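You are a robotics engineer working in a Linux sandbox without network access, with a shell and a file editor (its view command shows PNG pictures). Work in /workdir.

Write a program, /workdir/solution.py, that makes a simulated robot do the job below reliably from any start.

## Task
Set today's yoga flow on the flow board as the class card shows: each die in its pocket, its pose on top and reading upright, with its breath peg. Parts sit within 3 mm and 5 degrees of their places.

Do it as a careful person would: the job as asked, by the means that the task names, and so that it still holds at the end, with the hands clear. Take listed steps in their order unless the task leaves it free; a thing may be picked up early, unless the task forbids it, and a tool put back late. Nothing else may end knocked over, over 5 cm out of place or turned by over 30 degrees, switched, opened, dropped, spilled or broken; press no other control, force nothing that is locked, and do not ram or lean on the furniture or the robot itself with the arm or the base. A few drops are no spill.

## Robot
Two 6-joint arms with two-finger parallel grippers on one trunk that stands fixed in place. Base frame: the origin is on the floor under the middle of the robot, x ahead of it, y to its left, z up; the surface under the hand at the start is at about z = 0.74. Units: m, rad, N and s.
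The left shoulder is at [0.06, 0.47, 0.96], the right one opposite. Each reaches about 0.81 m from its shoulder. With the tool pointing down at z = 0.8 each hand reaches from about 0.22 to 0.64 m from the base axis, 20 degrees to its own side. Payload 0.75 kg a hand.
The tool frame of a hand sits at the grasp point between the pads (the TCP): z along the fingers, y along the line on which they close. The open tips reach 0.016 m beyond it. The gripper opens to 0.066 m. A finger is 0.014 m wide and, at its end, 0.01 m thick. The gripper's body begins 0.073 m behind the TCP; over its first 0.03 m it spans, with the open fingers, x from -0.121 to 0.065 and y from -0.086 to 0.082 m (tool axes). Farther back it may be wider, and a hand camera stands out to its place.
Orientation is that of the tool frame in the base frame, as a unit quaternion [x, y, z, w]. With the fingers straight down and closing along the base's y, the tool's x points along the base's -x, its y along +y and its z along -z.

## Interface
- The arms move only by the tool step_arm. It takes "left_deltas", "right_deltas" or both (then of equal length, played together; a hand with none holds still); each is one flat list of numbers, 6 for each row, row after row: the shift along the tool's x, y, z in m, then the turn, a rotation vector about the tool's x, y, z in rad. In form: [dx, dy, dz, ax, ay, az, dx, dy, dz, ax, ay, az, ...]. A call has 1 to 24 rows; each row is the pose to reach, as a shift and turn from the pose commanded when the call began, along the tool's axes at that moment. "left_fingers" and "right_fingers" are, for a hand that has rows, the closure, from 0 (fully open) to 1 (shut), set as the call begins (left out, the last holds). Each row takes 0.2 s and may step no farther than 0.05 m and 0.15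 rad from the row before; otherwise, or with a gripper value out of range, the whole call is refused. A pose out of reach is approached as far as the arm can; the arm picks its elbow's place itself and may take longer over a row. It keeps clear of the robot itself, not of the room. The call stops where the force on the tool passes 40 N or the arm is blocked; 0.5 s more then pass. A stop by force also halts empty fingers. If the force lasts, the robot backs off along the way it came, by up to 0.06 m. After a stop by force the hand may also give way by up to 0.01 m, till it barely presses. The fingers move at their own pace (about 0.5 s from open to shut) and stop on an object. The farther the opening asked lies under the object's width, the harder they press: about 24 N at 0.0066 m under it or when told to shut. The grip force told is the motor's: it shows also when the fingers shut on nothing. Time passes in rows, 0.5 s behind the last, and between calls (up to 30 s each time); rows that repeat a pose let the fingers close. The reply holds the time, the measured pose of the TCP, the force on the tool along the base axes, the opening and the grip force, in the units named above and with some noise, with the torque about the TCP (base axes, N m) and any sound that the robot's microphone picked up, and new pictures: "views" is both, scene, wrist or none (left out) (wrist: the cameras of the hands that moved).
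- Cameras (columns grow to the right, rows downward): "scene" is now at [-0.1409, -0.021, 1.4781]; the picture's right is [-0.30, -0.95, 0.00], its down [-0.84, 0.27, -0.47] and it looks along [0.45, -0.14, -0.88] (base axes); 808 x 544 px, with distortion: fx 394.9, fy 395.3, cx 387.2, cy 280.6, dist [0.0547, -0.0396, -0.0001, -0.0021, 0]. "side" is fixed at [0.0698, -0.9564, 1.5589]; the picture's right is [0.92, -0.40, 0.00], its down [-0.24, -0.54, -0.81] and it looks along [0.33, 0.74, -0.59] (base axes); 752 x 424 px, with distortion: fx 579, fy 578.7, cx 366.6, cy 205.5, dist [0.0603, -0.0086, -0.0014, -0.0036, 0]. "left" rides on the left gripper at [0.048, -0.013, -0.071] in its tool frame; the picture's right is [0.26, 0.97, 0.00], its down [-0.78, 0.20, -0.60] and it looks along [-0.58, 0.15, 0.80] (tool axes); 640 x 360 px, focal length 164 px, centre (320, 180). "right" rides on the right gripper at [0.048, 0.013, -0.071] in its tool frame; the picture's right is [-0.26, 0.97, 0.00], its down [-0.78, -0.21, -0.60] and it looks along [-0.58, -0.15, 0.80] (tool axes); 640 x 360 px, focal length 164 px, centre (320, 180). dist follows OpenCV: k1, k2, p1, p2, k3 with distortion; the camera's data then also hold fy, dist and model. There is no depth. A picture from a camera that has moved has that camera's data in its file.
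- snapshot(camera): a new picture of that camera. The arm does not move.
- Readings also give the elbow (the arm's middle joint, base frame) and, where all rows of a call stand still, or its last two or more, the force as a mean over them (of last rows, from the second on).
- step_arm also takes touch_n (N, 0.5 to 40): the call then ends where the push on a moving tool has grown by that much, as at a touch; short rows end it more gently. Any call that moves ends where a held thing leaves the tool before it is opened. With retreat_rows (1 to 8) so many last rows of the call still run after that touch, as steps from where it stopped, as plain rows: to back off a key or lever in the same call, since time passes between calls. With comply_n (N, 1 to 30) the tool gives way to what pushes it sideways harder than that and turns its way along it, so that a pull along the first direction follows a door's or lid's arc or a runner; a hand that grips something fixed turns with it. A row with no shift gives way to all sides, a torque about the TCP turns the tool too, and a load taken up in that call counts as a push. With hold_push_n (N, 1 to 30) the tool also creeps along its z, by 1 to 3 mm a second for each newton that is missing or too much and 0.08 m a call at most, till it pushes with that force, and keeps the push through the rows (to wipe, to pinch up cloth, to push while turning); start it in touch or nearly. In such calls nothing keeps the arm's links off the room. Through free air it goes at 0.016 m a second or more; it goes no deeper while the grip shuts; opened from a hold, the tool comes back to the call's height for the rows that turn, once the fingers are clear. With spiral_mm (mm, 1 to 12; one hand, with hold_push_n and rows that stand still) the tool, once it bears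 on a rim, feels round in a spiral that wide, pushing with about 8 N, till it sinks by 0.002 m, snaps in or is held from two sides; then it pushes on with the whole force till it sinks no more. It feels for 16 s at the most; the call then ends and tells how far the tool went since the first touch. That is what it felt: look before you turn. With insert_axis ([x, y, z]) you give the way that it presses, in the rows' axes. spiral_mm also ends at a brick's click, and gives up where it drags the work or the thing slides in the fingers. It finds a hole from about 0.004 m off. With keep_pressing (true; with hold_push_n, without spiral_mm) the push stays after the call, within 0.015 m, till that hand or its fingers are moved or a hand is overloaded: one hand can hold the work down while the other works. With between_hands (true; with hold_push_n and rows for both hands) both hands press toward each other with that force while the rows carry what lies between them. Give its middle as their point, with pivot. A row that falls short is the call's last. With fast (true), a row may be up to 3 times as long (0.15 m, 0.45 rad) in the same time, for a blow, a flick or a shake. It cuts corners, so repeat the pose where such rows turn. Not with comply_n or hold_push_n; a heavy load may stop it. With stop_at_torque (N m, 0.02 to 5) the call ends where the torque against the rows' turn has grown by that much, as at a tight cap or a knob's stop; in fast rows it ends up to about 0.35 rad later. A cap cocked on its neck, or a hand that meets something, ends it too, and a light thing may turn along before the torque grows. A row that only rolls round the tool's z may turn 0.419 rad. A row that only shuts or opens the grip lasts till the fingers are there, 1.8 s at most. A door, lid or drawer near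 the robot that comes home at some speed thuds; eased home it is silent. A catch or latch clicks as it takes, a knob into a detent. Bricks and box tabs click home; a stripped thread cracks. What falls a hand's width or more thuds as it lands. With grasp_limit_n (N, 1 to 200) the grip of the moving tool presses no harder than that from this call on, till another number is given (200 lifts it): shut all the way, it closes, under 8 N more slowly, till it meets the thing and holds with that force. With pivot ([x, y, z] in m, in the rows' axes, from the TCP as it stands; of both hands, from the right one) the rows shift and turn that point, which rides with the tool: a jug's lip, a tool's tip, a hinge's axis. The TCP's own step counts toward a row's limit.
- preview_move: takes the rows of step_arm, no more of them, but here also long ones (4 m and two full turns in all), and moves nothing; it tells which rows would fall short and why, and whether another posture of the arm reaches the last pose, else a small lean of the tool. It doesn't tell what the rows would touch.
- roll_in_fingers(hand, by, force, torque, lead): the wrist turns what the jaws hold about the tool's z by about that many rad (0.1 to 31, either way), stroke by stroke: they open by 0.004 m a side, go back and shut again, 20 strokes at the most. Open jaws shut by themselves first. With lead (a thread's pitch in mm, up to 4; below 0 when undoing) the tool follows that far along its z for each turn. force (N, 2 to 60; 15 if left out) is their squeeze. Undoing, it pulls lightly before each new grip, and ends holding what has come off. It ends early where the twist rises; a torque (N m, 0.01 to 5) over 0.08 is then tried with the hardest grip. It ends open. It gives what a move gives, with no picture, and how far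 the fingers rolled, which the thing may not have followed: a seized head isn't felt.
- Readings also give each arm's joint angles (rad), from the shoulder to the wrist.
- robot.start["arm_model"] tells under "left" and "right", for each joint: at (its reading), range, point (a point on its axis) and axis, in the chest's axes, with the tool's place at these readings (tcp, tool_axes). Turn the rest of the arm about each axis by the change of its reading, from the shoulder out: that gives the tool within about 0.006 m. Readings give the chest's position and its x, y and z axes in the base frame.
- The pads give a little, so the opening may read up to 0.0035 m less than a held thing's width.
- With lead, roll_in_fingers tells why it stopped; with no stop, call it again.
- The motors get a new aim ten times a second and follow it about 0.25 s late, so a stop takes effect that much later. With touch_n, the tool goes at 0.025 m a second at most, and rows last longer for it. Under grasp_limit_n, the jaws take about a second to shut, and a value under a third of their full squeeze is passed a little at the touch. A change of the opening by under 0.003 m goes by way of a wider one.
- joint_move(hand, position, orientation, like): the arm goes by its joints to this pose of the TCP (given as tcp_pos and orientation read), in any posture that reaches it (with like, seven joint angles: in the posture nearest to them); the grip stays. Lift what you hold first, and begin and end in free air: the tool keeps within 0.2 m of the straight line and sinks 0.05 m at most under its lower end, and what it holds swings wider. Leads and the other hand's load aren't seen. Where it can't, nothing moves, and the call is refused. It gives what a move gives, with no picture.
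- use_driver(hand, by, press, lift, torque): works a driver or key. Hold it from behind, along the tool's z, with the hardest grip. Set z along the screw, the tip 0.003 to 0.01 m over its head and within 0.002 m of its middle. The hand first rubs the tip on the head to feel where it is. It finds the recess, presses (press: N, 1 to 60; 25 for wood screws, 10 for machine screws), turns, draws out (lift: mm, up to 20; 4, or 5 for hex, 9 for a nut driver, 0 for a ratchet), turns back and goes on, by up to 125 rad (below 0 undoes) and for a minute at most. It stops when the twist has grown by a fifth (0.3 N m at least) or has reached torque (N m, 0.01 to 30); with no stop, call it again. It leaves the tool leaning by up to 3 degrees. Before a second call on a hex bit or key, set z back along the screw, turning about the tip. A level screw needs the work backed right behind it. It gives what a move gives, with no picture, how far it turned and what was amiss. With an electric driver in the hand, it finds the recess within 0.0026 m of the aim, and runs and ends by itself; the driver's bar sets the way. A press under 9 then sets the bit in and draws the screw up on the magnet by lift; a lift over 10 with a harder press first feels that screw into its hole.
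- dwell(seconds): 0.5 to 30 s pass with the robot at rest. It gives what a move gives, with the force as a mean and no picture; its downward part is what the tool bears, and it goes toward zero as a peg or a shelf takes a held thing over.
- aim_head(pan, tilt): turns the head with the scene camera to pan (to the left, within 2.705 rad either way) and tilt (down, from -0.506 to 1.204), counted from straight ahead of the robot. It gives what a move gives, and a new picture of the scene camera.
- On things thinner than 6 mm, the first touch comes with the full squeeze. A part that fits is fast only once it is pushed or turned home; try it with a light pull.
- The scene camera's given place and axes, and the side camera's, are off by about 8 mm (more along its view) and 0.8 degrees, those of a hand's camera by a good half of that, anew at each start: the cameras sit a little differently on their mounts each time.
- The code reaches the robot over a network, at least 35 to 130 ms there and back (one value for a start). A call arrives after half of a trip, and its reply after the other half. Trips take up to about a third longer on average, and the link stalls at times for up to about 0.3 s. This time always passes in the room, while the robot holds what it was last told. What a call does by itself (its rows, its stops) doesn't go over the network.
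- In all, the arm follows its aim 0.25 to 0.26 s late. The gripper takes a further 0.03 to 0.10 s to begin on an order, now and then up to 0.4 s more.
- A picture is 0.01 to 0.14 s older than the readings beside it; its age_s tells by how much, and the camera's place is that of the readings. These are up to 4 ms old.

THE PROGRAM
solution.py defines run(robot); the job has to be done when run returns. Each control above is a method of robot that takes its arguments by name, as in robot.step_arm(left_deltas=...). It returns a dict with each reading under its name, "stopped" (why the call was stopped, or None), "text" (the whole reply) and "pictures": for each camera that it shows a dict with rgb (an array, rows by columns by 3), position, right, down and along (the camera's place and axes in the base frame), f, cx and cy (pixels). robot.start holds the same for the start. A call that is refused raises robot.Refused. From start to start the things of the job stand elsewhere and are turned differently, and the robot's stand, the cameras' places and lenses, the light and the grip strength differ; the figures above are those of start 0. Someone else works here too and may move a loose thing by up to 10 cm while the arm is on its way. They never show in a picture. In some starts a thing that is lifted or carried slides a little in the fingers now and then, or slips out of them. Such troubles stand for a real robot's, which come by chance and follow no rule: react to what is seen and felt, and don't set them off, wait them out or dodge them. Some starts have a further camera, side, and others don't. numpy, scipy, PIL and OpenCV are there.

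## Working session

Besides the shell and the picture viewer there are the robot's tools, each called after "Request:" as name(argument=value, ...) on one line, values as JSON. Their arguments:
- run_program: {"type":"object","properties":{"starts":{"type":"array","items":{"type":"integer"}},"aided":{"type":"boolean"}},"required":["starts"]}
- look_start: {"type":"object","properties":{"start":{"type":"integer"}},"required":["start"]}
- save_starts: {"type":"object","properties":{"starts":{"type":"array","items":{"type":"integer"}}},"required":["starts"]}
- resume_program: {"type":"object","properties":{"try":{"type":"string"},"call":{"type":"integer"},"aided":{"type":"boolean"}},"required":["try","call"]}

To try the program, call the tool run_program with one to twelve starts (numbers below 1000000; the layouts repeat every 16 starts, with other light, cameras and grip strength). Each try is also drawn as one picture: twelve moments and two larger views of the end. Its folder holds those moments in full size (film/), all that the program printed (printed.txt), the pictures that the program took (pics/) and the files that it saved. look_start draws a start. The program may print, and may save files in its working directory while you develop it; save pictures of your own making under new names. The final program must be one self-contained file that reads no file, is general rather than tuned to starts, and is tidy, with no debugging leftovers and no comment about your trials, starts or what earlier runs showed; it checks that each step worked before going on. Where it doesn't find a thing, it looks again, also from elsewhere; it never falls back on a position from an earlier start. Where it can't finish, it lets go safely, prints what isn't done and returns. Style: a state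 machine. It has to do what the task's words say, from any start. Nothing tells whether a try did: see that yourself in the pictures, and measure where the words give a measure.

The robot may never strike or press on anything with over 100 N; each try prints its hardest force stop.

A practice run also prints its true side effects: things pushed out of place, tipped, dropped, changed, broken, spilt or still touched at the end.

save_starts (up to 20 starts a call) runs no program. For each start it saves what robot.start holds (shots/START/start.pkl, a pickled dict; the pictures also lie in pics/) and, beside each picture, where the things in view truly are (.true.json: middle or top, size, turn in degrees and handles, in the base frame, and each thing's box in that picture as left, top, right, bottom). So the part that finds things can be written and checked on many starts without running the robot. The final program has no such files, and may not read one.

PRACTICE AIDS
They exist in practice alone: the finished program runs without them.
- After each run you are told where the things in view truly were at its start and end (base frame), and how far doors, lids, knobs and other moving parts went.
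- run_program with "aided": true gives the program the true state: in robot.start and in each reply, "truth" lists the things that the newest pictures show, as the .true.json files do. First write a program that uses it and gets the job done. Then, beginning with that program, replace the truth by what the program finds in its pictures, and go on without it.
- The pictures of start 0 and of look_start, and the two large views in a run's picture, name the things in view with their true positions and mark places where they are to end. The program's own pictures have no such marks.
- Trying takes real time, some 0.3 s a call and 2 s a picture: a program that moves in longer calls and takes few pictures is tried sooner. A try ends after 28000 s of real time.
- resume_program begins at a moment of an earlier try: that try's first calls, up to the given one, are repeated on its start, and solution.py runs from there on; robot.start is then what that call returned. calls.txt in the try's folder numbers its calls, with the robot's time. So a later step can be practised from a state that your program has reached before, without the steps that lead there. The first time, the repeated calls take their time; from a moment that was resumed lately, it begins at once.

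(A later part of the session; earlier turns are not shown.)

```bash
cd /workdir && cat src/job.py
```

```text
# ---------------------------------------------------------------- the job

STIRRING = [(-0.003 - 0.006 * t, (0.0014 + 0.0008 * t) * rz(4 * np.pi * t)[:, 0] * (t < 1)) for t in np.linspace(0, 1, 18)]


class State(enum.Enum):
    READ, SURVEY, CALIBRATE, SEARCH, CHOOSE, INSPECT, UNBLOCK, APPROACH = range(8)
    GRASP, CARRY, SET_DOWN, INSERT, CHECK, RECOVER, FINISH, DONE = range(8, 16)


class Part:
    """A loose die or peg, its pose, and the distance from which that was seen (without limit once it is in doubt)."""

    def __init__(self, kind, colour, W, distance=np.inf):
        self.kind, self.colour, self.W, self.distance = kind, colour, W, distance

    def __str__(self):
        return f"{self.colour} {self.kind.name}"

    @property
    def corners(self):
        return apply(self.W, self.kind.corners)


class Place:
    """A pocket or a hole, with the part that belongs there and that part's pose P on the board."""

    def __init__(self, kind, colour, P, name):
        self.kind, self.colour, self.P, self.name = kind, colour, P, name
        self.filled, self.tries = False, 0

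    @property
    def open(self):
        return not self.filled and self.tries < TRIES

    def seat(self, board, W):
        """The pose in this place that is nearest to W: a peg may keep its spin."""
        goal = board @ self.P
        if self.kind is PEG:
            spin = goal[:3, :3].T @ W[:3, :3]
            goal = goal @ pose(rz(np.arctan2(spin[1, 0] - spin[0, 1], spin[0, 0] + spin[1, 1])))
        return goal

    def shows_filled(self, view, board):
        T = inv(view.T) @ board @ self.P
        if self.kind is DIE:
            shifts = grid(*[np.linspace(-0.004, 0.004, 5)] * 2, [0])
            return max(ink_score(view, moved(T, shift), self.colour, view.blocked) for shift in shifts) > 0.35
        return sample(view.colour(self.colour), view.pixels(apply(T, HEAD_CORNERS * 0.7))).max() > 0.5


def places_of(flow):
    pockets = [Place(DIE, colour, pose(FACES[face].T, pocket_point(slot) + (DIE_HALF - POCKET_DEPTH) * UP), f"pocket {slot + 1}")
               for slot, (colour, face, _) in enumerate(flow)]
    return pockets + [Place(PEG, breath, pose(p=hole_point(slot) + HEAD_HALF * UP), f"hole {slot + 1}")
                      for slot, (_, _, breath) in enumerate(flow)]


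def card_strips(card):
    return [apply(card, grid((-CARD_WIDTH / 2, CARD_WIDTH / 2), (s, s + 0.02), (0, -0.1 * (s > 0))))
            for s in np.arange(0, CARD_LENGTH, 0.02)]


def within(frame, half):
    """A test of whether points lie over the rectangle of this size round the frame's origin."""
    return lambda points: (np.abs(apply(inv(frame), points)[..., :2]) < half).all(-1)


class Job:
    """Each state is a method that does its step, checks it, and returns the next state or raises a Setback."""

    def __init__(self, robot):
        self.robot = robot
        self.arms = [Arm(robot, hand) for hand in SIDE]
        self.lens, self.gain = np.eye(4), 1.0
        self.board = self.card = self.holder = self.order = self.urgent = None
        self.places, self.loose, self.woodwork, self.spots, self.shunned, self.refuted = [], [], [], [], [], []
        self.arm = self.part = self.place = self.planner = self.G = self.H = self.hold = self.view = None
        self.searches = self.calibrations = 0

    def run(self):
        state, setbacks = State.READ, 0
        while state is not State.DONE:
            try:
                state = getattr(self, state.name.lower())()
            except (Setback, self.robot.Refused) as setback:
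                print(f"{state.name}: {setback}")
                setbacks += 1
                state = State.RECOVER if setbacks < MAX_SETBACKS else State.FINISH if setbacks < MAX_SETBACKS + 3 else State.DONE
        undone = [place.name for place in self.places if not place.filled] if self.places else ["the whole flow"]
        print("Not done: " + ", ".join(undone) if undone else "The flow is set.")

    # ------------------------------------------------------------ what is known of the table

    def seated(self, kinds=(DIE, PEG)):
        return [Part(p.kind, p.colour, self.board @ p.P) for p in self.places if p.filled and p.kind in kinds]

    def terrain(self, *without):
        fixed = [ROBOT_PLATE, apply(self.board, corners_of(BOARD_HALF))] + card_strips(self.card) + self.woodwork
        parts = [part for part in self.loose + self.seated() if not any(np.array_equal(part.W, gone.W) for gone in without)]
        return Terrain(fixed, [part.corners for part in parts])

    def plan(self, part, place, *without):
        """A planner that brings the part to this place, or with none to a free spot, as if those other parts were gone."""
        goal = None if place is None else self.board @ place.P
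        return Planner(self.able_arms(), self.terrain(part, *without), part.kind, goal, self.spots, self.shunned)

    def levels(self, kind):
        """The heights on which a part may rest, each with where that holds."""
        inside = within(self.board, BOARD_HALF[:2])
        area = within(pose(p=np.r_[WORK_AREA.mean(0), 0]), np.ptp(WORK_AREA, axis=0) / 2)
        levels = [(TABLE, lambda points: area(points) & ~inside(points)), (BOARD_TOP, within(self.board, BOARD_HALF[:2] + 0.005))]
        pockets = [within(self.board @ place.P, POCKET_HALF + 0.008 - kind.radius)
                   for place in self.places if place.kind is DIE and not place.filled]
        if pockets:
            levels.append((BOARD_TOP - POCKET_DEPTH, lambda points: np.any([pocket(points) for pocket in pockets], 0)))
        if self.holder is not None:
            levels.append((self.holder[2, 3], within(self.holder, HOLDER_HALF[:2])))
        return levels

    def parts_in(self, view, farthest):
        """The dice that show in the view and have not been seated, and the pegs that are not known yet."""
        found, known = [], self.loose + self.seated()
        for colour in filter(self.wanted, DICE):
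            score, W = find_die(view, colour, self.levels(DIE))
            if score < 0.35:
                score, W = find_tilted_die(view, colour, within(self.board, BOARD_HALF[:2] + 0.04))
            found += [(DIE, colour, W)] * int(score >= 0.35)
        for peg in (part for part in known if part.kind is PEG):
            view.draw(view.blocked, apply(inv(view.T) @ peg.W, 1.3 * HEAD_CORNERS))
        for colour in filter(self.wanted, BREATHS):
            found += [(PEG, colour, W) for _, W in find_pegs(view, colour, self.levels(PEG), farthest)
                      if not any(peg.colour == colour and view.in_line(W, peg.W) for peg in known)]
        return [Part(kind, colour, W, gap(W, view.T)[0]) for kind, colour, W in found
                if farthest < 1 or sum(other == colour and gap(W, place)[0] < 0.02 for other, place in self.refuted) < 2]

    def take_in(self, parts):
        """Adds those of the parts that are missing and do not lie where one is known already."""
        for part in parts:
            if part.colour in self.missing() and all(gap(part.W, other.W)[0] > 0.016 for other in self.loose + self.seated()):
                self.loose.append(part)

    def wanted(self, colour):
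        return sum(place.colour == colour and not place.filled for place in self.places)

    def missing(self):
        return {place.colour for place in self.places
                if sum(part.colour == place.colour for part in self.loose) < self.wanted(place.colour)}

    def fit_board(self, view, starts, prior, pivot, expected):
        dice = [(place.colour, place.P) for place in self.places if place.filled and place.kind is DIE]
        match = set_board_matches(view, dice, [part.corners for part in self.loose + self.seated([PEG])])
        return max((fit_pose(view, T, match, (9, 6, 4, 3, 2, 2), prior, pivot, expected) for T in starts), key=lambda fit: fit.count)

    def head_view(self, pan, tilt):
        picture = self.robot.aim_head(pan=pan, tilt=tilt)["pictures"]["scene"]
        if not self.places:
            self.gain = table_gain(View(picture, picture_pose(picture)))
        return View(picture, picture_pose(picture) @ self.lens, self.gain)

    # ------------------------------------------------------------ moves and looks that the states share

    def travel(self, arm, G, opening, held=None, H=None):
        points = gripper_points(arm.hand, opening)
        if held is not None:
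            points = np.r_[points, apply(H, filled(held.kind.corners, 0.008))]
        path = route(arm, G, self.terrain() if held is None else self.terrain(held), points)
        if path is None:
            raise Setback("no free way there")
        arm.follow(path, opening=None if held else opening)

    def park(self, arm):
        G = tool(PARK[arm.hand])
        if gap(arm.T, G)[0] > 0.03:
            if arm.T[2, 3] < 1.02:
                self.travel(arm, G, FULL_OPENING)
            arm.swing(G)

    def look_at_part(self):
        """Takes a picture and blocks out what hides the part: the board, and other parts, whose share of it is given."""
        view = self.view = self.arm.look()
        corners = self.part.corners
        own, before = (np.zeros_like(view.blocked) for _ in range(2))
        view.draw(own, apply(inv(view.T), corners))
        for other in self.loose + self.seated():
            if gap(other.W, view.T)[0] < gap(self.part.W, view.T)[0] - 0.02:
                view.draw(before, apply(inv(view.T) @ other.W, 1.1 * other.kind.corners))
        view.blocked |= before & cv2.dilate(own, np.ones((15, 15), np.uint8))
        if self.part.kind is DIE and corners[:, 2].min() < BOARD_TOP - 0.004 and within(self.board, BOARD_HALF[:2])(self.part.W[:3, 3]):
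            above = view.draw(np.zeros_like(own), apply(inv(view.T), np.maximum(corners, (-1, -1, BOARD_TOP))))
            view.blocked |= cv2.dilate(own & ~above, np.ones((3, 3), np.uint8)) & ~above
        return (own & before).sum() / (own.sum() + 1)

    def locate(self):
        """Finds the part at rest near where it is believed to be."""
        self.look_at_part()
        part, view = self.part, self.view
        if part.kind is DIE:
            score, T = sight_die(view, inv(view.T) @ part.W, part.colour, belief(0.006, 0.1), [])
            found = [(score, view.T @ T)] if score > 0.6 else sorted(
                (find_die(view, part.colour, self.levels(DIE)), search_die(view, part.colour, part.W[:3, 3])), key=lambda die: -die[0])
        else:
            found = find_pegs(view, part.colour, self.levels(PEG), 0.3)
        others = [other for other in self.loose + self.seated() if other is not part and other.colour == part.colour]
        found = [W for score, W in found if score > 0.4 and gap(W, part.W)[0] < min([0.03] + [gap(W, other.W)[0] for other in others])]
        if not found:
            part.distance = np.inf
            self.refuted.append((part.colour, part.W))
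            raise Setback(f"the {part} is not where it was")
        part.W = levelled(found[0]) if gap(found[0], levelled(found[0]))[1] < 0.12 else found[0]
        part.distance = gap(part.W, view.T)[0]

    def sight_held(self, settled=False):
        """Looks at the part in the fingers. Once its pose there is settled, only a clear slide changes it."""
        arm, part = self.arm, self.part
        if abs(arm.width - part.kind.widths[self.hold]) > 0.007:
            raise Setback(f"the {part} is not in the fingers")
        part.W = arm.T @ self.H
        if self.look_at_part() > 0.25:
            return
        slides = np.r_[grid((-0.006, 0, 0.006), [0], (-0.006, 0, 0.006), [0], (-0.3, 0, 0.3), [0]),
                       np.outer((-0.012, -0.018, -0.024), np.r_[arm.T[2, :3], 0, 0, 0])] @ np.kron(np.eye(2), arm.mount[:3, :3])
        prior = belief((0.004, 0.0015, 0.004), (0.04, 0.25 if settled else 0.08, 0.04), arm.mount[:3, :3].T)
        score, T = part.kind.sight(self.view, inv(arm.mount) @ self.H, part.colour, prior, slides)
        if score > 0.3 and not (settled and close(arm.mount @ T, self.H, 0.0025, 0.08)):
            self.H = arm.mount @ T
        part.W = arm.T @ self.H
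        if score <= 0.3 or np.linalg.norm(self.H[:3, 3] - part.kind.grips[self.hold]) > 0.012:
            raise Setback(f"the {part} does not sit in the fingers as it should")

    def sight_board(self, board, shift, turn):
        """The board's pose as the hand's last picture has it."""
        T = inv(self.view.T) @ board
        fit = self.fit_board(self.view, [T], belief(shift, turn), inv(self.arm.mount)[:3, 3], T)
        if fit.support < 0.25 or fit.count < 20:
            raise Setback("the board does not show where it was")
        return self.view.T @ fit.T

    def let_go(self):
        """Opens the fingers a little and lifts them off the part."""
        arm, part = self.arm, self.part
        arm.fingers(part.kind.opening(self.hold))
        self.H = None
        arm.glide(moved(arm.T, HOVER * UP), step=0.012)

    # ------------------------------------------------------------ the states

    def read(self):
        """Finds the board, which also trues up the head's camera, and reads the class card."""
        for arm in self.arms:
            arm.swing(tool(PARK[arm.hand]))
        for aim in HEAD_AIMS * 2:
            view = self.head_view(*aim)
            fits = find_board(view, 0.012)
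            if fits and fits[0].support > 0.7:
                self.board = levelled(view.T @ fits[0].T)
                self.board[:3, 3] = view.on_plane(view.project(self.board[:3, 3]), BOARD_TOP)
                truly = self.board @ inv(fits[0].T)
                self.lens, view.T = self.lens @ inv(view.T) @ truly, truly
                self.card, flow = read_card(view)
                if flow:
                    self.places = places_of(flow)
                    return State.SURVEY
        print("The board or the class card was not found.")
        return State.FINISH

    def survey(self):
        """Takes stock of the table with the hands out of the way."""
        for arm in self.arms:
            self.park(arm)
        view = self.head_view(*HEAD_AIMS[0])
        self.track_board(view)
        for place in self.places:
            place.filled = bool(place.filled and place.shows_filled(view, self.board))
        known, self.loose = [part for part in self.loose if part.distance < 2 * NEAR], []
        for part in self.parts_in(view, 2.0):
            self.take_in([old for old in known if old.colour == part.colour and view.in_line(old.W, part.W)][:1] or [part])
        self.take_in(known)
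        bodies = [apply(self.board, corners_of(BOARD_HALF))] + [part.corners for part in self.loose + self.seated()]
        self.holder, others = find_woodwork(view, bodies)
        self.woodwork = [np.r_[points, points + 0.075 * UP] for points in others]
        if self.holder is not None:
            self.woodwork.append(apply(self.holder, corners_of(HOLDER_HALF)))
        self.spots = free_spots(view)
        return State.CALIBRATE if self.able_arms() != self.arms and self.calibrations < 2 else State.CHOOSE
< truncated lines 288-327 >
...n list(itertools.islice((G for G in poses if pose_cost(arm, moved(G, -0.03 * UP), FULL_OPENING, terrain) < 1), 1))

    def able_arms(self):
        return [arm for arm in self.arms if arm.lessons >= 2]

    def search(self):
        """Looks for the missing parts with the head turned elsewhere, then with the hands' cameras from above."""
        self.searches += 1
        for view, farthest in self.search_views():
            self.take_in(self.parts_in(view, farthest))
            if not self.missing():
                break
        return State.CHOOSE

    def search_views(self):
        for arm in self.arms:
            self.park(arm)
        for aim in HEAD_AIMS[1:]:
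            yield self.head_view(*aim), 2.0
        ahead = self.board[:3, 1] * np.sign(self.board[0, 1])
        behind = [(apply(self.board, np.array([u, 0, 0.075])) + 0.085 * ahead, 0.0, 35) for u in (-0.16, -0.05, 0.05, 0.16)]
        for arm in self.able_arms():
            self.take_over(arm)
            above = [(place, 0.4 * SIDE[arm.hand], 20) for place in grid((0.6, 0.36), (0.3, 0.15, 0.0), [0.9]) * (1, -SIDE[arm.hand], 1)]
            for place, yaw, tilt in [look for look in behind if look[0][1] * SIDE[arm.hand] < 0.05] + above:
                for G in self.outlook(arm, place, yaw, tilt):
                    self.travel(arm, G, FULL_OPENING)
                    yield arm.look(), 2 * NEAR

    def take_over(self, arm):
        """Makes this arm the working one."""
        self.park(next(other for other in self.arms if other is not arm))
        self.arm = arm

    def partners(self):
        """For each open place its loose part, if seen: pegs go where one arm can take them, and stay where they sit."""
        def cost(place, part):
            ends = np.array([part.W[:3, 3], (self.board @ place.P)[:3, 3]])
            stretch = min((np.maximum(np.linalg.norm(ends - SHOULDER[hand], axis=1) - 0.6, 0) ** 2).sum() for hand in SIDE)
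            return 100 * (place.colour != part.colour) + stretch - (np.linalg.norm(ends[0] - ends[1]) < 0.008)

        places = [place for place in self.places if not place.filled]
        costs = np.reshape([cost(place, part) for place in places for part in self.loose], (len(places), len(self.loose)))
        return {places[i]: self.loose[j] for i, j in zip(*linear_sum_assignment(costs)) if costs[i, j] < 50}

    def choose(self):
        """Picks the next place: one that leaves room for the others, and whose part is easy to fetch as things stand."""
        if not self.able_arms():
            print("Neither hand's camera makes out the board.")
            return State.FINISH
        if self.missing() and self.searches < 1:
            return State.SEARCH
        if self.order is None:
            bare = Terrain([ROBOT_PLATE, apply(self.board, corners_of(BOARD_HALF))] + card_strips(self.card), [])
            self.order = filling_order(self.able_arms(), bare, self.board, self.places)
        step, regret = (table[sum(place.filled << i for i, place in enumerate(self.places))] for table in self.order)
        regret = regret + [0.4 * place.tries for place in self.places]
        partners, best = self.partners(), np.inf
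        hurried = self.urgent in partners and self.urgent.open
        on_board = within(self.board, BOARD_HALF[:2] + 0.03)
        for i in np.argsort(regret):
            place = self.places[i]
            part, goal = partners.get(place), self.board @ place.P
            if part is None or not place.open or (hurried and place is not self.urgent) or self.squatters(place, part):
                continue
            ease = 5.0 * on_board(part.W[:3, 3])
            if best > regret[i] + 0.35 - ease:
                planner = self.plan(part, place)
                cost = planner.pick(part.W)[0]
                overturn = np.arccos(np.clip(part.W[2, :3] @ goal[2, :3], -1, 1))
                excess = regret[i] + (3 if cost == np.inf and part.distance > NEAR else max(cost - step[i] - overturn - ease, -0.1 * ease))
                if excess < best:
                    best, self.place, self.part, self.planner, planned = excess, place, part, planner, cost < np.inf
        if best < NO_WAY / 2 or (best < np.inf and hurried):
            self.place.tries += 1
            return State.APPROACH if planned else State.INSPECT
        if self.missing() and self.searches < 3:
            return State.SEARCH
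        waiting = [place for place in (self.places[i] for i in np.argsort(regret)) if place in partners and place.open]
        self.urgent = self.urgent if hurried else next(iter(waiting), None)
        return State.UNBLOCK if hurried else State.CHOOSE if waiting else State.FINISH

    def squatters(self, place, part):
        """The other loose parts that lie in this place."""
        return [other for other in self.loose
                if other is not part and gap(other.W, self.board @ place.P)[0] < other.kind.radius + place.kind.radius]

    def unblock(self):
        """Has a part that bars the way to the urgent place or to its part taken to a free spot, even one that is seated."""
        place = self.place = self.urgent
        part, goal = self.partners()[place], self.board @ place.P
        others = [other for other in self.loose + self.seated() if other is not part]
        blockers = sorted(others, key=lambda other: min(gap(other.W, part.W)[0], gap(other.W, goal)[0]))[:7]
        least = self.plan(part, place, *blockers).pick(part.W)[0]
        for other in blockers[::-1] if least < np.inf else []:
            fewer = [blocker for blocker in blockers if blocker is not other]
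            if self.plan(part, place, *fewer).pick(part.W)[0] < least + 2.5:
                blockers = fewer
        for self.part in self.squatters(place, part) + blockers if least < np.inf else []:
            self.planner = self.plan(self.part, None)
            if self.planner.pick(self.part.W)[0] < np.inf:
                for seat in self.places:
                    if seat.filled and np.array_equal(self.board @ seat.P, self.part.W):
                        seat.filled, seat.tries = False, min(seat.tries, TRIES / 2)
                        self.loose.append(self.part)
                place.tries += 0.5
                return State.APPROACH
        print(f"There is no way to bring the {part} to {place.name}.")
        place.tries = TRIES
        return State.CHOOSE

    def inspect(self):
        """Takes a closer look at a part for which, as seen from afar, there is no way."""
        place = self.part.W[:3, 3] + 0.08 * UP
        for arm in sorted(self.able_arms(), key=lambda arm: np.linalg.norm(place - SHOULDER[arm.hand])):
            for G in self.outlook(arm, place, 0.0, 20, 0.1):
                self.take_over(arm)
                self.travel(arm, G, 0.04)
                self.locate()
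                return State.SURVEY if self.is_seated() else State.CHOOSE
        raise Setback(f"the {self.part} is out of reach")

    def approach(self):
        """Brings a hand over the part and makes sure of its pose."""
        part, near, relieved = self.part, None, None
        for _ in range(5):
            cost, arm, G, self.hold = self.planner.pick(part.W, near, relieved)
            if cost == np.inf:
                raise Setback(f"no way to grip the {part}")
            self.G = G
            if near is not None and arm is near[0] and close(G, near[1], 0.012, 0.25):
                return State.GRASP
            self.take_over(arm)
            self.travel(arm, moved(G, HOVER * UP), part.kind.opening(self.hold))
            self.locate()
            if near is not None and arm is not near[0]:
                relieved = near[0]
            near = (arm, G)
            if self.is_seated():
                return State.SURVEY
        raise Setback(f"the {part} does not keep its place")

    def is_seated(self):
        """Whether the part, as just seen, sits in its place; if so, the place is filled. Depth is seen less well than the rest."""
        part, place = self.part, self.place
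        if part.colour != place.colour or gap(part.W, self.board @ place.P)[0] > 0.012:
            return False
        seat = place.seat(self.sight_board(self.board, 0.005, 0.03), part.W)
        miss, ray = part.W[:3, 3] - seat[:3, 3], unit(seat[:3, 3] - self.view.T[:3, 3])
        if abs(miss @ ray) < 0.006 and np.linalg.norm(np.cross(miss, ray)) < 0.0025 and gap(part.W, seat)[1] < 0.09:
            place.filled, self.searches = True, 0
            self.loose.remove(part)
        return place.filled

    def grasp(self):
        """Lowers the hand, shuts it and lifts the part."""
        arm, part, G = self.arm, self.part, self.G
        self.shunned.append((arm.hand, G))
        part.distance = np.inf
        arm.glide(moved(G, 0.035 * UP), G, step=0.01)
        if gap(arm.T, G)[0] > 0.007:
            raise Setback("the hand does not get down to the part")
        arm.fingers(0.0, rows=5)
        if abs(arm.width - part.kind.widths[self.hold]) > 0.005:
            raise Setback(f"the fingers missed the {part}")
        self.H = part.kind.gripped(inv(arm.T) @ part.W, self.hold)
        arm.glide(moved(arm.T, HOVER * UP), step=0.015)
        self.sight_held()
        self.shunned.pop()
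        return State.CARRY

    def carry(self):
        """Takes the part to above its place, or above a free spot where it is set down to be gripped anew."""
        arm = self.arm
        for _ in range(4):
            goal, final = self.planner.put(arm, self.H, self.hold)
            if goal is None:
                raise Setback("no way to put the part down")
            self.G = goal @ inv(self.H)
            self.travel(arm, moved(self.G, HOVER * UP), self.part.kind.opening(self.hold), self.part, self.H)
            self.sight_held()
            if close(goal @ inv(self.H), self.G, 0.01, 0.12):
                self.G = goal @ inv(self.H) if final else moved(self.G, (goal[2, 3] - (self.G @ self.H)[2, 3]) * UP)
                return State.INSERT if final else State.SET_DOWN
        raise Setback("the part keeps sliding in the fingers")

    def set_down(self):
        arm, part = self.arm, self.part
        arm.glide(moved(self.G, 0.02 * UP), self.G, step=0.008)
        W = arm.T @ self.H
        self.let_go()
        part.W = part.kind.resting(levelled(W)[:3, :3], W[:3, 3])
        self.locate()
        self.place.tries += 0.25
        self.planner.revise()
        return State.APPROACH if self.place.open and self.planner.goal is not None else State.SURVEY

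    def insert(self):
        """Lowers the part into its place and stirs it if it bears on the rim. Each new try is corrected by the last miss."""
        arm, part, place, sink = self.arm, self.part, self.place, self.part.kind.sink
        board = self.sight_board(self.board, 0.005, 0.03)
        if gap(board @ place.P, self.board @ place.P)[0] > 0.012:
            raise Setback("the board has moved")
        bias = np.zeros(3)

        def over(height, shift):
            """The tool's pose with the part's foot so high over the rim."""
            return moved(place.seat(board, arm.T @ self.H), (sink + height) * board[:3, 2] + shift) @ inv(self.H)

        def felt_depth():
            return (over(0, bias)[:3, 3] - arm.T[:3, 3]) @ board[:3, 2]

        def seen_miss():
            """From the middle of the rim to the part's foot."""
            nonlocal board
            self.sight_held(settled=True)
            with contextlib.suppress(Setback):
                board = self.sight_board(board, 0.002, 0.015)
            rim = moved(board @ place.P, (sink - part.kind.foot) * board[:3, 2])[:3, 3]
            return apply(part.W @ inv(place.seat(board, part.W)), rim - sink * board[:3, 2]) - rim

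        arm.glide(over(0.025, bias), over(0.008, bias), step=0.012)
        bias -= 0.6 * (seen_miss() - 0.008 * board[:3, 2])
        H = self.H
        for hop in range(HOPS):
            if self.H is not H and self.planner.cost(arm, over(0.003 - sink, 0 * UP), self.hold) == np.inf:
                arm.glide(moved(arm.T, 0.03 * UP), step=0.012)
                return State.CARRY
            dither = 0.0005 * np.sqrt(hop) * rz(2.4 * hop)[:, 0]
            arm.glide(*(over(height, bias + dither) for height in (0.008, 0.004, -0.006)), step=0.004)
            if felt_depth() < 0.004:
                arm.glide(*(over(height, bias + dither + rz(hop) @ shift) for height, shift in STIRRING))
            if felt_depth() > 0.004:
                arm.glide(moved(arm.T, (felt_depth() - sink - 0.0015) * UP), step=0.003)
            depth = felt_depth()
            try:
                miss = seen_miss()
            except Setback:
                if depth < 0.006 or not arm.holding:
                    raise
                miss = -depth * UP
            height = miss @ board[:3, 2]
            if depth > 0.006 and height < -0.006:
                self.let_go()
                part.W = place.seat(board, part.W)
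                return State.CHECK
            bias -= 0.4 * (miss - dither) * (1, 1, 0) + np.clip(height + depth, -0.002, 0.002) * UP
            arm.glide(moved(arm.T, (0.008 + max(depth, 0)) * UP), step=0.005)
        raise Setback(f"the {part} does not go into {place.name}")

    def check(self):
        self.locate()
        if not self.is_seated():
            print(f"CHECK: the {self.part} does not sit in {self.place.name}")
        return State.SURVEY

    def recover(self):
        """Frees the hand after a setback; a part that it still holds is first put on the table."""
        arm = self.arm
        if arm is not None:
            if arm.stopped:
                arm.swing(moved(arm.T, 0.02 * UP))
            if self.H is not None and arm.holding:
                self.put_away()
            self.H = None
            arm.fingers(max(0.03, min(arm.width + 0.012, FULL_OPENING)))
            stop = raised(arm, arm.T, min(arm.T[2, 3] + HOVER, 1.06))
            if stop is not None:
                arm.glide(arm.placed(stop), step=0.012)
        return State.SURVEY if self.places else State.FINISH

    def put_away(self):
        arm, part, H = self.arm, self.part, self.H
        self.H = None
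        terrain, opening = self.terrain(part), part.kind.opening(self.hold)
        goals = [part.kind.resting(rz(yaw) @ (arm.T @ H)[:3, :3], spot) @ inv(H) for spot in self.spots for yaw in YAWS]
        cost, k = min(((pose_cost(arm, G, opening, terrain) + gap(G, arm.T)[0], k) for k, G in enumerate(goals)), default=(np.inf, 0))
        if cost < np.inf:
            arm.glide(moved(arm.T, 0.02 * UP), step=0.01)
            self.travel(arm, moved(goals[k], HOVER * UP), opening, part, H)
            arm.glide(goals[k], step=0.008)

    def finish(self):
        if self.H is not None:
            self.recover()
        for arm in self.arms:
            self.park(arm)
        return State.DONE


def run(robot):
    Job(robot).run()
```

```bash
cd /workdir && sed -n 284,330p src/job.py; cat src/plan.py
```

```text
        if self.holder is not None:
            self.woodwork.append(apply(self.holder, corners_of(HOLDER_HALF)))
        self.spots = free_spots(view)
        return State.CALIBRATE if self.able_arms() != self.arms and self.calibrations < 2 else State.CHOOSE

    def track_board(self, view):
        T = inv(view.T) @ self.board
        starts = [T]
        for _ in range(2):
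            prior = resting_belief(view, (0.02, 0.02, 0.0005), (0.002, 0.002, 0.1))
            fit = max((self.fit_board(view, [start], prior, start[:3, 3], start) for start in starts), key=lambda fit: fit.count)
            if fit.support > 0.6:
                if not close(fit.T, T, 0.002, 0.007):
                    self.board, self.order = levelled(view.T @ fit.T), None
                return
            W = slab_guess(view, view.colour("wood"), BOARD_HALF)[1]
            starts = [inv(view.T) @ W @ pose(rz(np.pi * (W[:3, 0] @ self.board[:3, 0] < 0)))]

    def calibrate(self):
        """Learns each arm's offsets from its views of the board in several postures."""
        self.calibrations += 1
        for arm in self.arms:
            for G in self.board_outlooks(arm):
                if arm.lessons < 4:
                    self.take_over(arm)
                    self.travel(arm, G, FULL_OPENING)
                    view = arm.look()
                    T, pivot = inv(view.T) @ self.board, inv(arm.mount)[:3, 3]
                    starts = likely_poses(view, "wood", BOARD_CREASES, T, pivot, arm.camera_spread(pivot)[1], 6)
                    fit = self.fit_board(view, starts, belief(0.03, 0.08), pivot, T)
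                    if fit.support > 0.6:
                        arm.learn(self.board, fit, pivot)
        return State.CHOOSE if self.able_arms() == self.arms else State.SURVEY

    def board_outlooks(self, arm):
        along = self.board[:3, 0] * np.sign(self.board[1, 0]) * -SIDE[arm.hand]
        for u, height, yaw, tilt in CALIBRATION:
            yield from self.outlook(arm, self.board[:3, 3] + u * along + (-0.07, 0, height), yaw, tilt)

    def outlook(self, arm, place, yaw, tilt, farthest=0.22):
        """The tool pose at this place, drawn toward the shoulder as far as it must be, as a list that is empty if there is none."""
        terrain, outward = self.terrain(), unit((place - SHOULDER[arm.hand]) * (1, 1, 0))
        poses = (tool(place - back * outward, heading(outward) / 2 + yaw, np.radians(tilt)) for back in np.arange(0, farthest, 0.03))
        return list(itertools.islice((G for G in poses if pose_cost(arm, moved(G, -0.03 * UP), FULL_OPENING, terrain) < 1), 1))

    def able_arms(self):
        return [arm for arm in self.arms if arm.lessons >= 2]


# ---------------------------------------------------------------- room for the hand

def box_points(low, high, spacing):
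    """Points on the faces of a box."""
    points = grid(*[np.linspace(a, b, int(np.ceil((b - a) / spacing)) + 1) for a, b in zip(low, high)])
    return points[(np.isclose(points, low) | np.isclose(points, high)).any(1)]


def filled(corners, spacing):
    """Points that fill the convex body with these corners."""
    t = np.linspace(0, 1, 16)[:, None, None, None]
    points = np.r_[corners, (t * corners + (1 - t) * corners[:, None]).reshape(-1, 3)]
    return points[np.unique(np.round(points / spacing), axis=0, return_index=True)[1]]


@functools.lru_cache(None)
def gripper_points(hand, opening):
    """Points on the gripper, in the tool frame."""
    y = SIDE[hand] * 0.013
    boxes = HAND_BOXES + [((0.036, y - 0.015, -0.092), (0.066, y + 0.015, -0.064))]
    return np.concatenate([box_points(np.subtract(low, 0.004), np.add(high, 0.004), 0.013) for low, high in boxes] + [
        filled(finger_points(piece, opening, side), spacing) for side in (-1, 1)
        for piece, spacing in zip(FINGER_PIECES, (0.005, 0.012, 0.012))])


class Terrain:
    """Height maps of what stands round about, grown by each of the margins. Loose parts also grow upward."""
    CELL, ORIGIN, SHAPE = 0.002, np.array([-0.1, -0.95]), (550, 950)

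    def __init__(self, fixed, loose):
        self.maps = []
        for margin in RISK_BY_MARGIN:
            heights = np.full(self.SHAPE, TABLE, np.float32)
            bodies = [(corners[:, 2].max(), corners) for corners in fixed]
            bodies += [(corners[:, 2].max() + margin, corners) for corners in loose]
            for top, corners in sorted(bodies, key=lambda body: body[0]):
                outline = ((corners[:, None, :2] + margin * RING[::2, :2] - self.ORIGIN) / self.CELL).reshape(-1, 2)
                cv2.fillConvexPoly(heights, cv2.convexHull(np.round(outline[:, ::-1] * 4).astype(np.int32)), float(top), shift=2)
            self.maps.append(heights)

    def headroom(self, points):
        """Least height of the points over each map."""
        i, j = np.clip(((points[:, :2] - self.ORIGIN) / self.CELL + 0.5).astype(int), 0, np.subtract(self.SHAPE, 1)).T
        return [(points[:, 2] - heights[i, j]).min() for heights in self.maps]

    def risk(self, points):
        return next((risk for risk, room in zip(RISK_BY_MARGIN.values(), self.headroom(points)) if room > -0.001), np.inf)


def strain(hand, q):
    """How awkward a posture is; without limit where the joints end or the hand's camera block would meet the forearm."""
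    if q is None or (q > Q_HIGH).any() or (q < Q_LOW).any():
        return np.inf
    if q[4] > 1.3:
        forearm = (rz(-SIDE[hand] * q[5]) @ ry(-q[4]))[:, 2]
        if np.linalg.norm(np.cross(CAMERA_BLOCK + HAND * UP, forearm), axis=1)[CAMERA_BLOCK @ forearm < 0].min(initial=1) < 0.048:
            return np.inf
    near_ends = 0.6 * (max(q[1] - 1.1, 0) / 0.095) ** 2 + 0.4 * (max(0.8 - q[2], 0) / 0.42) ** 2 + 0.6 * max(0.6 - q[4], 0)
    return 0.05 * q[3] ** 2 + 0.01 * q[5] ** 2 + near_ends


def pose_cost(arm, G, opening, terrain):
    """The cost of bringing the tool straight down to G."""
    cost = strain(arm.hand, arm.joints(G))
    if cost < np.inf:
        cost = max(cost, strain(arm.hand, arm.joints(moved(G, HOVER * UP))))
    return cost + terrain.risk(apply(G, gripper_points(arm.hand, opening))) if cost < np.inf else cost


def joint_path(hand, stops):
    """Joint angles in even steps through the stops, each step short enough for one row."""
    path = [stops[0]]
    for a, b in zip(stops, stops[1:]):
        poses = [fk(hand, q) for q in np.linspace(a, b, 9)]
        distance, angle = 8 * np.max([gap(A, B) for A, B in zip(poses, poses[1:])], 0)
        path.extend(np.linspace(a, b, int(np.ceil(max(distance / 0.028, angle / 0.105))) + 1)[1:])
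    return path


def raised(arm, T, height):
    """Joint angles for the tool lifted to at least that height, and drawn toward the shoulder if it must be."""
    T = moved(T, max(0.0, height - T[2, 3]) * UP)
    inward = unit((SHOULDER[arm.hand] - T[:3, 3]) * [1, 1, 0])
    postures = (arm.joints(moved(T, k * 0.015 * inward)) for k in range(12))
    return next((q for q in postures if q is not None and q[2] > 0.33), None)


def route(arm, G, terrain, points):
    """The lowest way to G along which these points of the tool stay well above everything, or None."""
    def headroom(q):
        return terrain.headroom(apply(arm.placed(q), points))[0]

    goal = arm.joints(G)
    wanted = min(0.02, headroom(arm.q) - 0.003, headroom(goal) - 0.003)
    for height in (0.0, 0.84, 0.87, 0.9, 0.94, 1.0, 1.06):
        stops = [arm.q, raised(arm, arm.T, height), raised(arm, G, height), goal]
        if all(q is not None for q in stops):
            path = joint_path(arm.hand, stops)
            if all(headroom(q) >= wanted and headroom((q + before) / 2) >= wanted and q[4] > 0.1
                   for before, q in zip(path, path[1:])):
                return path[1:]
    return None


# ---------------------------------------------------------------- series of grasps

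class Kind:
    """What all dice or all pegs share.

    A hold has the attitude of the part as seen from the hand's heading, its place in the tool, its width, the angle by
    which it may settle when let go, and the costs of gripping and of leaving it so."""

    def __init__(self, name, sight, corners, sink, holds, spins, tilt_costs):
        self.name, self.sight, self.corners, self.sink, self.spins = name, sight, corners, sink, spins
        self.foot, self.radius = -corners[:, 2].min(), corners[:, 0].max()
        self.holds, self.grips, self.widths, self.slacks, self.grip_costs, self.rest_costs = map(np.array, zip(*holds))
        self.round = len(spins) > 1
        self.tilts, self.tilt_costs = np.radians(list(tilt_costs)), np.array(list(tilt_costs.values()))
        marks = UP if self.round else np.eye(3)
        attitudes = np.round([rz(yaw) @ hold @ marks for yaw in YAWS for hold in self.holds], 2).reshape(len(YAWS) * len(holds), -1)
        self.rests = np.unique(attitudes + 0.0, axis=0, return_inverse=True)[1].reshape(len(YAWS), -1)
        self.swings = [(h, t) + landing for h, hold in enumerate(self.holds) for t, tilt in enumerate(self.tilts)
                       for landing in self.landings(ry(tilt - np.pi) @ hold)]

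    def opening(self, h):
        return min(self.widths[h] + 0.012, FULL_OPENING)

    def landings(self, R):
        """Holds and tilts in which a part with attitude R in the tool can be let go, and by what angle it then settles."""
        for t, tilt in enumerate(self.tilts):
            agreement = (self.holds * (ry(np.pi - tilt) @ R)).sum(1)
            cosines = agreement[:, 2] if self.round else (agreement.sum(1) - 1) / 2
            h = int(cosines.argmax())
            angle = np.arccos(min(cosines[h], 1))
            if angle < self.slacks[h]:
                yield h, t, angle

    def grasps(self, W):
        """Holds, tilts and tool poses with which a part at pose W can be gripped."""
        frames = [(h, W[:3, :3] @ spin @ hold.T) for spin in self.spins for h, hold in enumerate(self.holds)]
        upmost = max(frame[2, 2] for _, frame in frames)
        return [(h, t, pose(frame @ ry(np.pi - tilt), W[:3, 3]) @ pose(p=-self.grips[h]))
                for h, frame in frames if frame[2, 2] > upmost - 0.01 for t, tilt in enumerate(self.tilts)]

    def squared(self, R, h):
        """The attitude of hold h that is nearest to R."""
        return rot(np.cross(R[:, 2], self.holds[h, :, 2])) @ R if self.round else self.holds[h]

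    def gripped(self, H, h):
        """The pose in the tool that the closing fingers give a part: between them, and a peg square to them."""
        axis = unit(H[:3, 2] * ((0, 1, 0) if self.grips[h, 1] else (1, 0, 1))) if self.round else H[:3, 2]
        return pose(rot(np.cross(H[:3, 2], axis)) @ H[:3, :3], (H[0, 3], self.grips[h, 1], H[2, 3]))

    def resting(self, R, place):
        """The pose with attitude R in which the part touches the table at this place."""
        return pose(R, (place[0], place[1], TABLE - (self.corners @ R[2]).min()))


YAWS = np.arange(24) * np.pi / 12
DIE = Kind("die", sight_die, DIE_CORNERS, POCKET_DEPTH,
           [(turn, GRIP, 0.04, 0.55, 0.0, 0.0) for turn in TURNS]
           + [(rz(np.pi / 4) @ turn, GRIP, 0.055, 0.2, 1.5, 0.0) for turn in TURNS],
           [np.eye(3)], {-30: 0.1, -15: 0.05, 0: 0.02, 15: 0.0, 30: 0.0, 45: 0.05, 55: 0.15})
PEG = Kind("peg", sight_peg, np.r_[HEAD_CORNERS, STEM_CORNERS], -STEM_END - HEAD_HALF,
           [(ry(k * np.pi / 2), GRIP, 0.018, 0.4 if k % 2 else 0.12, 0.0, cost) for k, cost in enumerate((1.0, 0.0, 0.5, 0.0))]
           + [(rz(yaw) @ rx(s * np.pi / 2), GRIP - (aside, s * 0.0055, 0), 0.031, 0.4, 0.8 + abs(yaw) + 100 * abs(aside), 0.0)
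              for s, yaw, aside in grid((-1, 1), (0, -YAWS[1], YAWS[1]), (0, -0.003, 0.003))]
           + [(ry(s * np.pi / 2), GRIP + (0, 0, out), 0.017, 0.4, 450 * out, 0.0) for s in (-1, 1) for out in (0.007, 0.0085)],
           [rz(yaw) for yaw in YAWS], {-40: 0.4, -35: 0.35, -30: 0.3, 0: 0.2, 15: 0.05, 30: 0.0, 40: 0.1, 50: 0.3, 55: 0.4, 60: 0.5})


def settling_cost(angle):
    return 2.0 * angle ** 2


class Planner:
    """The cheapest series of grasps that brings a part to its goal, by way of free spots on the table where need be.

    Without a goal, any free spot will do."""

    def __init__(self, arms, terrain, kind, goal, spots, shunned):
        self.arms, self.terrain, self.kind, self.goal, self.spots, self.shunned = arms, terrain, kind, goal, spots, shunned
        finish = np.full((len(arms), len(kind.holds), len(kind.tilts)), np.inf)
        for h, t, G in [] if goal is None else kind.grasps(goal):
            finish[:, h, t] = np.minimum(finish[:, h, t], [self.cost(arm, G, h) + kind.tilt_costs[t] for arm in arms])
        self.direct = self.by_swinging(finish, 0.01)
        self.held, self.parked, self.picked = self.direct, None, None

    def revise(self):
        """The part had to be set down; if the plan had it go straight to its goal, that grasp is trusted less."""
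        if self.direct[self.picked] <= self.held[self.picked]:
            self.direct[self.picked] += 1.5
            self.held, self.parked = self.direct, None

    def cost(self, arm, G, h):
        cost = pose_cost(arm, G, self.kind.opening(h), self.terrain)
        for hand, failed in self.shunned if cost < np.inf else []:
            distance, angle = gap(G, failed)
            cost += 0.7 * (hand == arm.hand and distance < 0.02 and angle < 0.4)
        return cost

    def by_swinging(self, ends, slack):
        """The cost to go of each hold and tilt, given that of letting go in each."""
        held = np.full_like(ends, np.inf)
        for h, t, h2, t2, angle in self.kind.swings:
            if angle < slack:
                held[:, h, t] = np.minimum(held[:, h, t], ends[:, h2, t2] + settling_cost(angle))
        return held

    def add_spots(self):
        """Lets the plan set the part down and take it anew. The axes are arm, spot, yaw, hold and tilt."""
        kind = self.kind
        if self.parked is not None or not len(self.spots):
            return
        heights, levels = np.unique(np.round(-(kind.holds[:, 2] @ kind.corners.T).min(1), 2), return_inverse=True)
        reach = np.array([[[[[self.cost(arm, tool((*spot[:2], TABLE + height), yaw, tilt) @ pose(p=-GRIP), 0) for tilt in kind.tilts]
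                             for height in heights] for yaw in YAWS] for spot in self.spots] for arm in self.arms])
        reach = reach[:, :, :, levels] + kind.tilt_costs
        for _ in range(3):
            taken = (reach + (self.held + kind.grip_costs[:, None])[:, None, None]).min((0, 4))
            best = np.stack([taken[:, kind.rests == k].min(1) for k in range(kind.rests.max() + 1)], 1)
            best = np.minimum(best, REGRASP_COST) if self.goal is None else best
            self.parked = reach + (best[:, kind.rests] + REGRASP_COST + kind.rest_costs)[None, ..., None]
            self.held = np.minimum(self.direct, self.by_swinging(self.parked.min((1, 2)), np.inf))

    def pick(self, W, near=None, relieved=None):
        """The cost of the whole plan, and the arm, the tool pose and the hold of its first grasp.

        A grasp `near` to hand is preferred, and an arm that the other has just `relieved` is avoided."""
        def first(arm, G, h, t):
            handy = near is not None and arm is near[0] and gap(G, near[1])[1] < 0.2
            return self.cost(arm, G, h) + self.kind.grip_costs[h] + self.kind.tilt_costs[t] - 0.3 * handy + 4 * (arm is relieved)

        def cheapest():
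            options = [(self.held[a, h, t] + first(arm, G, h, t), arm, G, h, (a, h, t))
                       for h, t, G in self.kind.grasps(W) for a, arm in enumerate(self.arms) if self.held[a, h, t] < np.inf]
            return min(options, key=lambda option: option[0], default=(np.inf, None, None, None, None))

        if cheapest()[0] > REGRASP_COST + 0.3:
            self.add_spots()
        *grasp, self.picked = cheapest()
        return grasp

    def put(self, arm, H, h):
        """Where to bring the part that the arm holds at H: its pose there (None if nowhere), and whether that is its goal."""
        kind = self.kind
        goals = [] if self.goal is None else [self.goal @ pose(spin) for spin in kind.spins]
        options = [(np.inf, None, False)] + [(self.cost(arm, moved(W @ inv(H), 0.003 * UP), h), W, True) for W in goals]
        if min(cost for cost, _, _ in options) > REGRASP_COST + 0.3:
            self.add_spots()
        for h2, t, angle in kind.landings(H[:3, :3]) if self.parked is not None else []:
            R = ry(np.pi - kind.tilts[t]) @ H[:3, :3]
            R = kind.squared(R, h2) if angle < 0.12 else R
            costs = np.minimum(self.parked[self.arms.index(arm), :, :, h2, t], 50) + settling_cost(angle)
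            for index in np.argsort(costs, None)[:40 if costs.min() < 50 else None]:
                s, k = np.unravel_index(index, costs.shape)
                W = kind.resting(rz(YAWS[k]) @ R, self.spots[s])
                options.append((costs[s, k] + 0.5 * self.cost(arm, W @ inv(H), h), W, False))
        return min(options, key=lambda option: option[0])[1:]


def filling_order(arms, terrain, board, places):
    """Tables by the set of filled places (a bit each) and the next place: what filling it costs, and what it costs the rest."""
    count = len(places)
    sets = np.arange(2 ** count)
    members = (sets[:, None] >> np.arange(count)) & 1
    ways = []
    for place in places:
        kind = place.kind
        costs = [(pose_cost(arm, G, kind.opening(h), terrain) + kind.tilt_costs[t] + kind.grip_costs[h], arm, G, h)
                 for h, t, G in kind.grasps(board @ place.P) for arm in arms]
        ways.append([(cost, apply(G, gripper_points(arm.hand, kind.opening(h)))) for cost, arm, G, h in costs if cost < np.inf])
    risks = [np.zeros((len(options), count)) for options in ways]
    for j, other in enumerate(places):
        obstacle = Terrain([], [apply(board @ other.P, other.kind.corners)])
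        for i, options in enumerate(ways):
            risks[i][:, j] = [min(obstacle.risk(points), NO_WAY) for _, points in options]
    step = np.zeros((len(sets), count))
    for i, options in enumerate(ways):
        step[:, i] = np.min([cost + (members * row).max(1) for (cost, _), row in zip(options, risks[i])] + [np.full(len(sets), NO_WAY)], 0)
    is_die = np.array([place.kind is DIE for place in places])
    total = step + 0.25 * np.outer(~members[:, is_die].all(1), ~is_die) + np.where(members, np.inf, 0)
    to_go = np.zeros(len(sets))
    for filled_set in sets[-2::-1]:
        total[filled_set] += to_go[filled_set | 1 << np.arange(count)]
        to_go[filled_set] = total[filled_set].min()
    return step, total - to_go[:, None]
```

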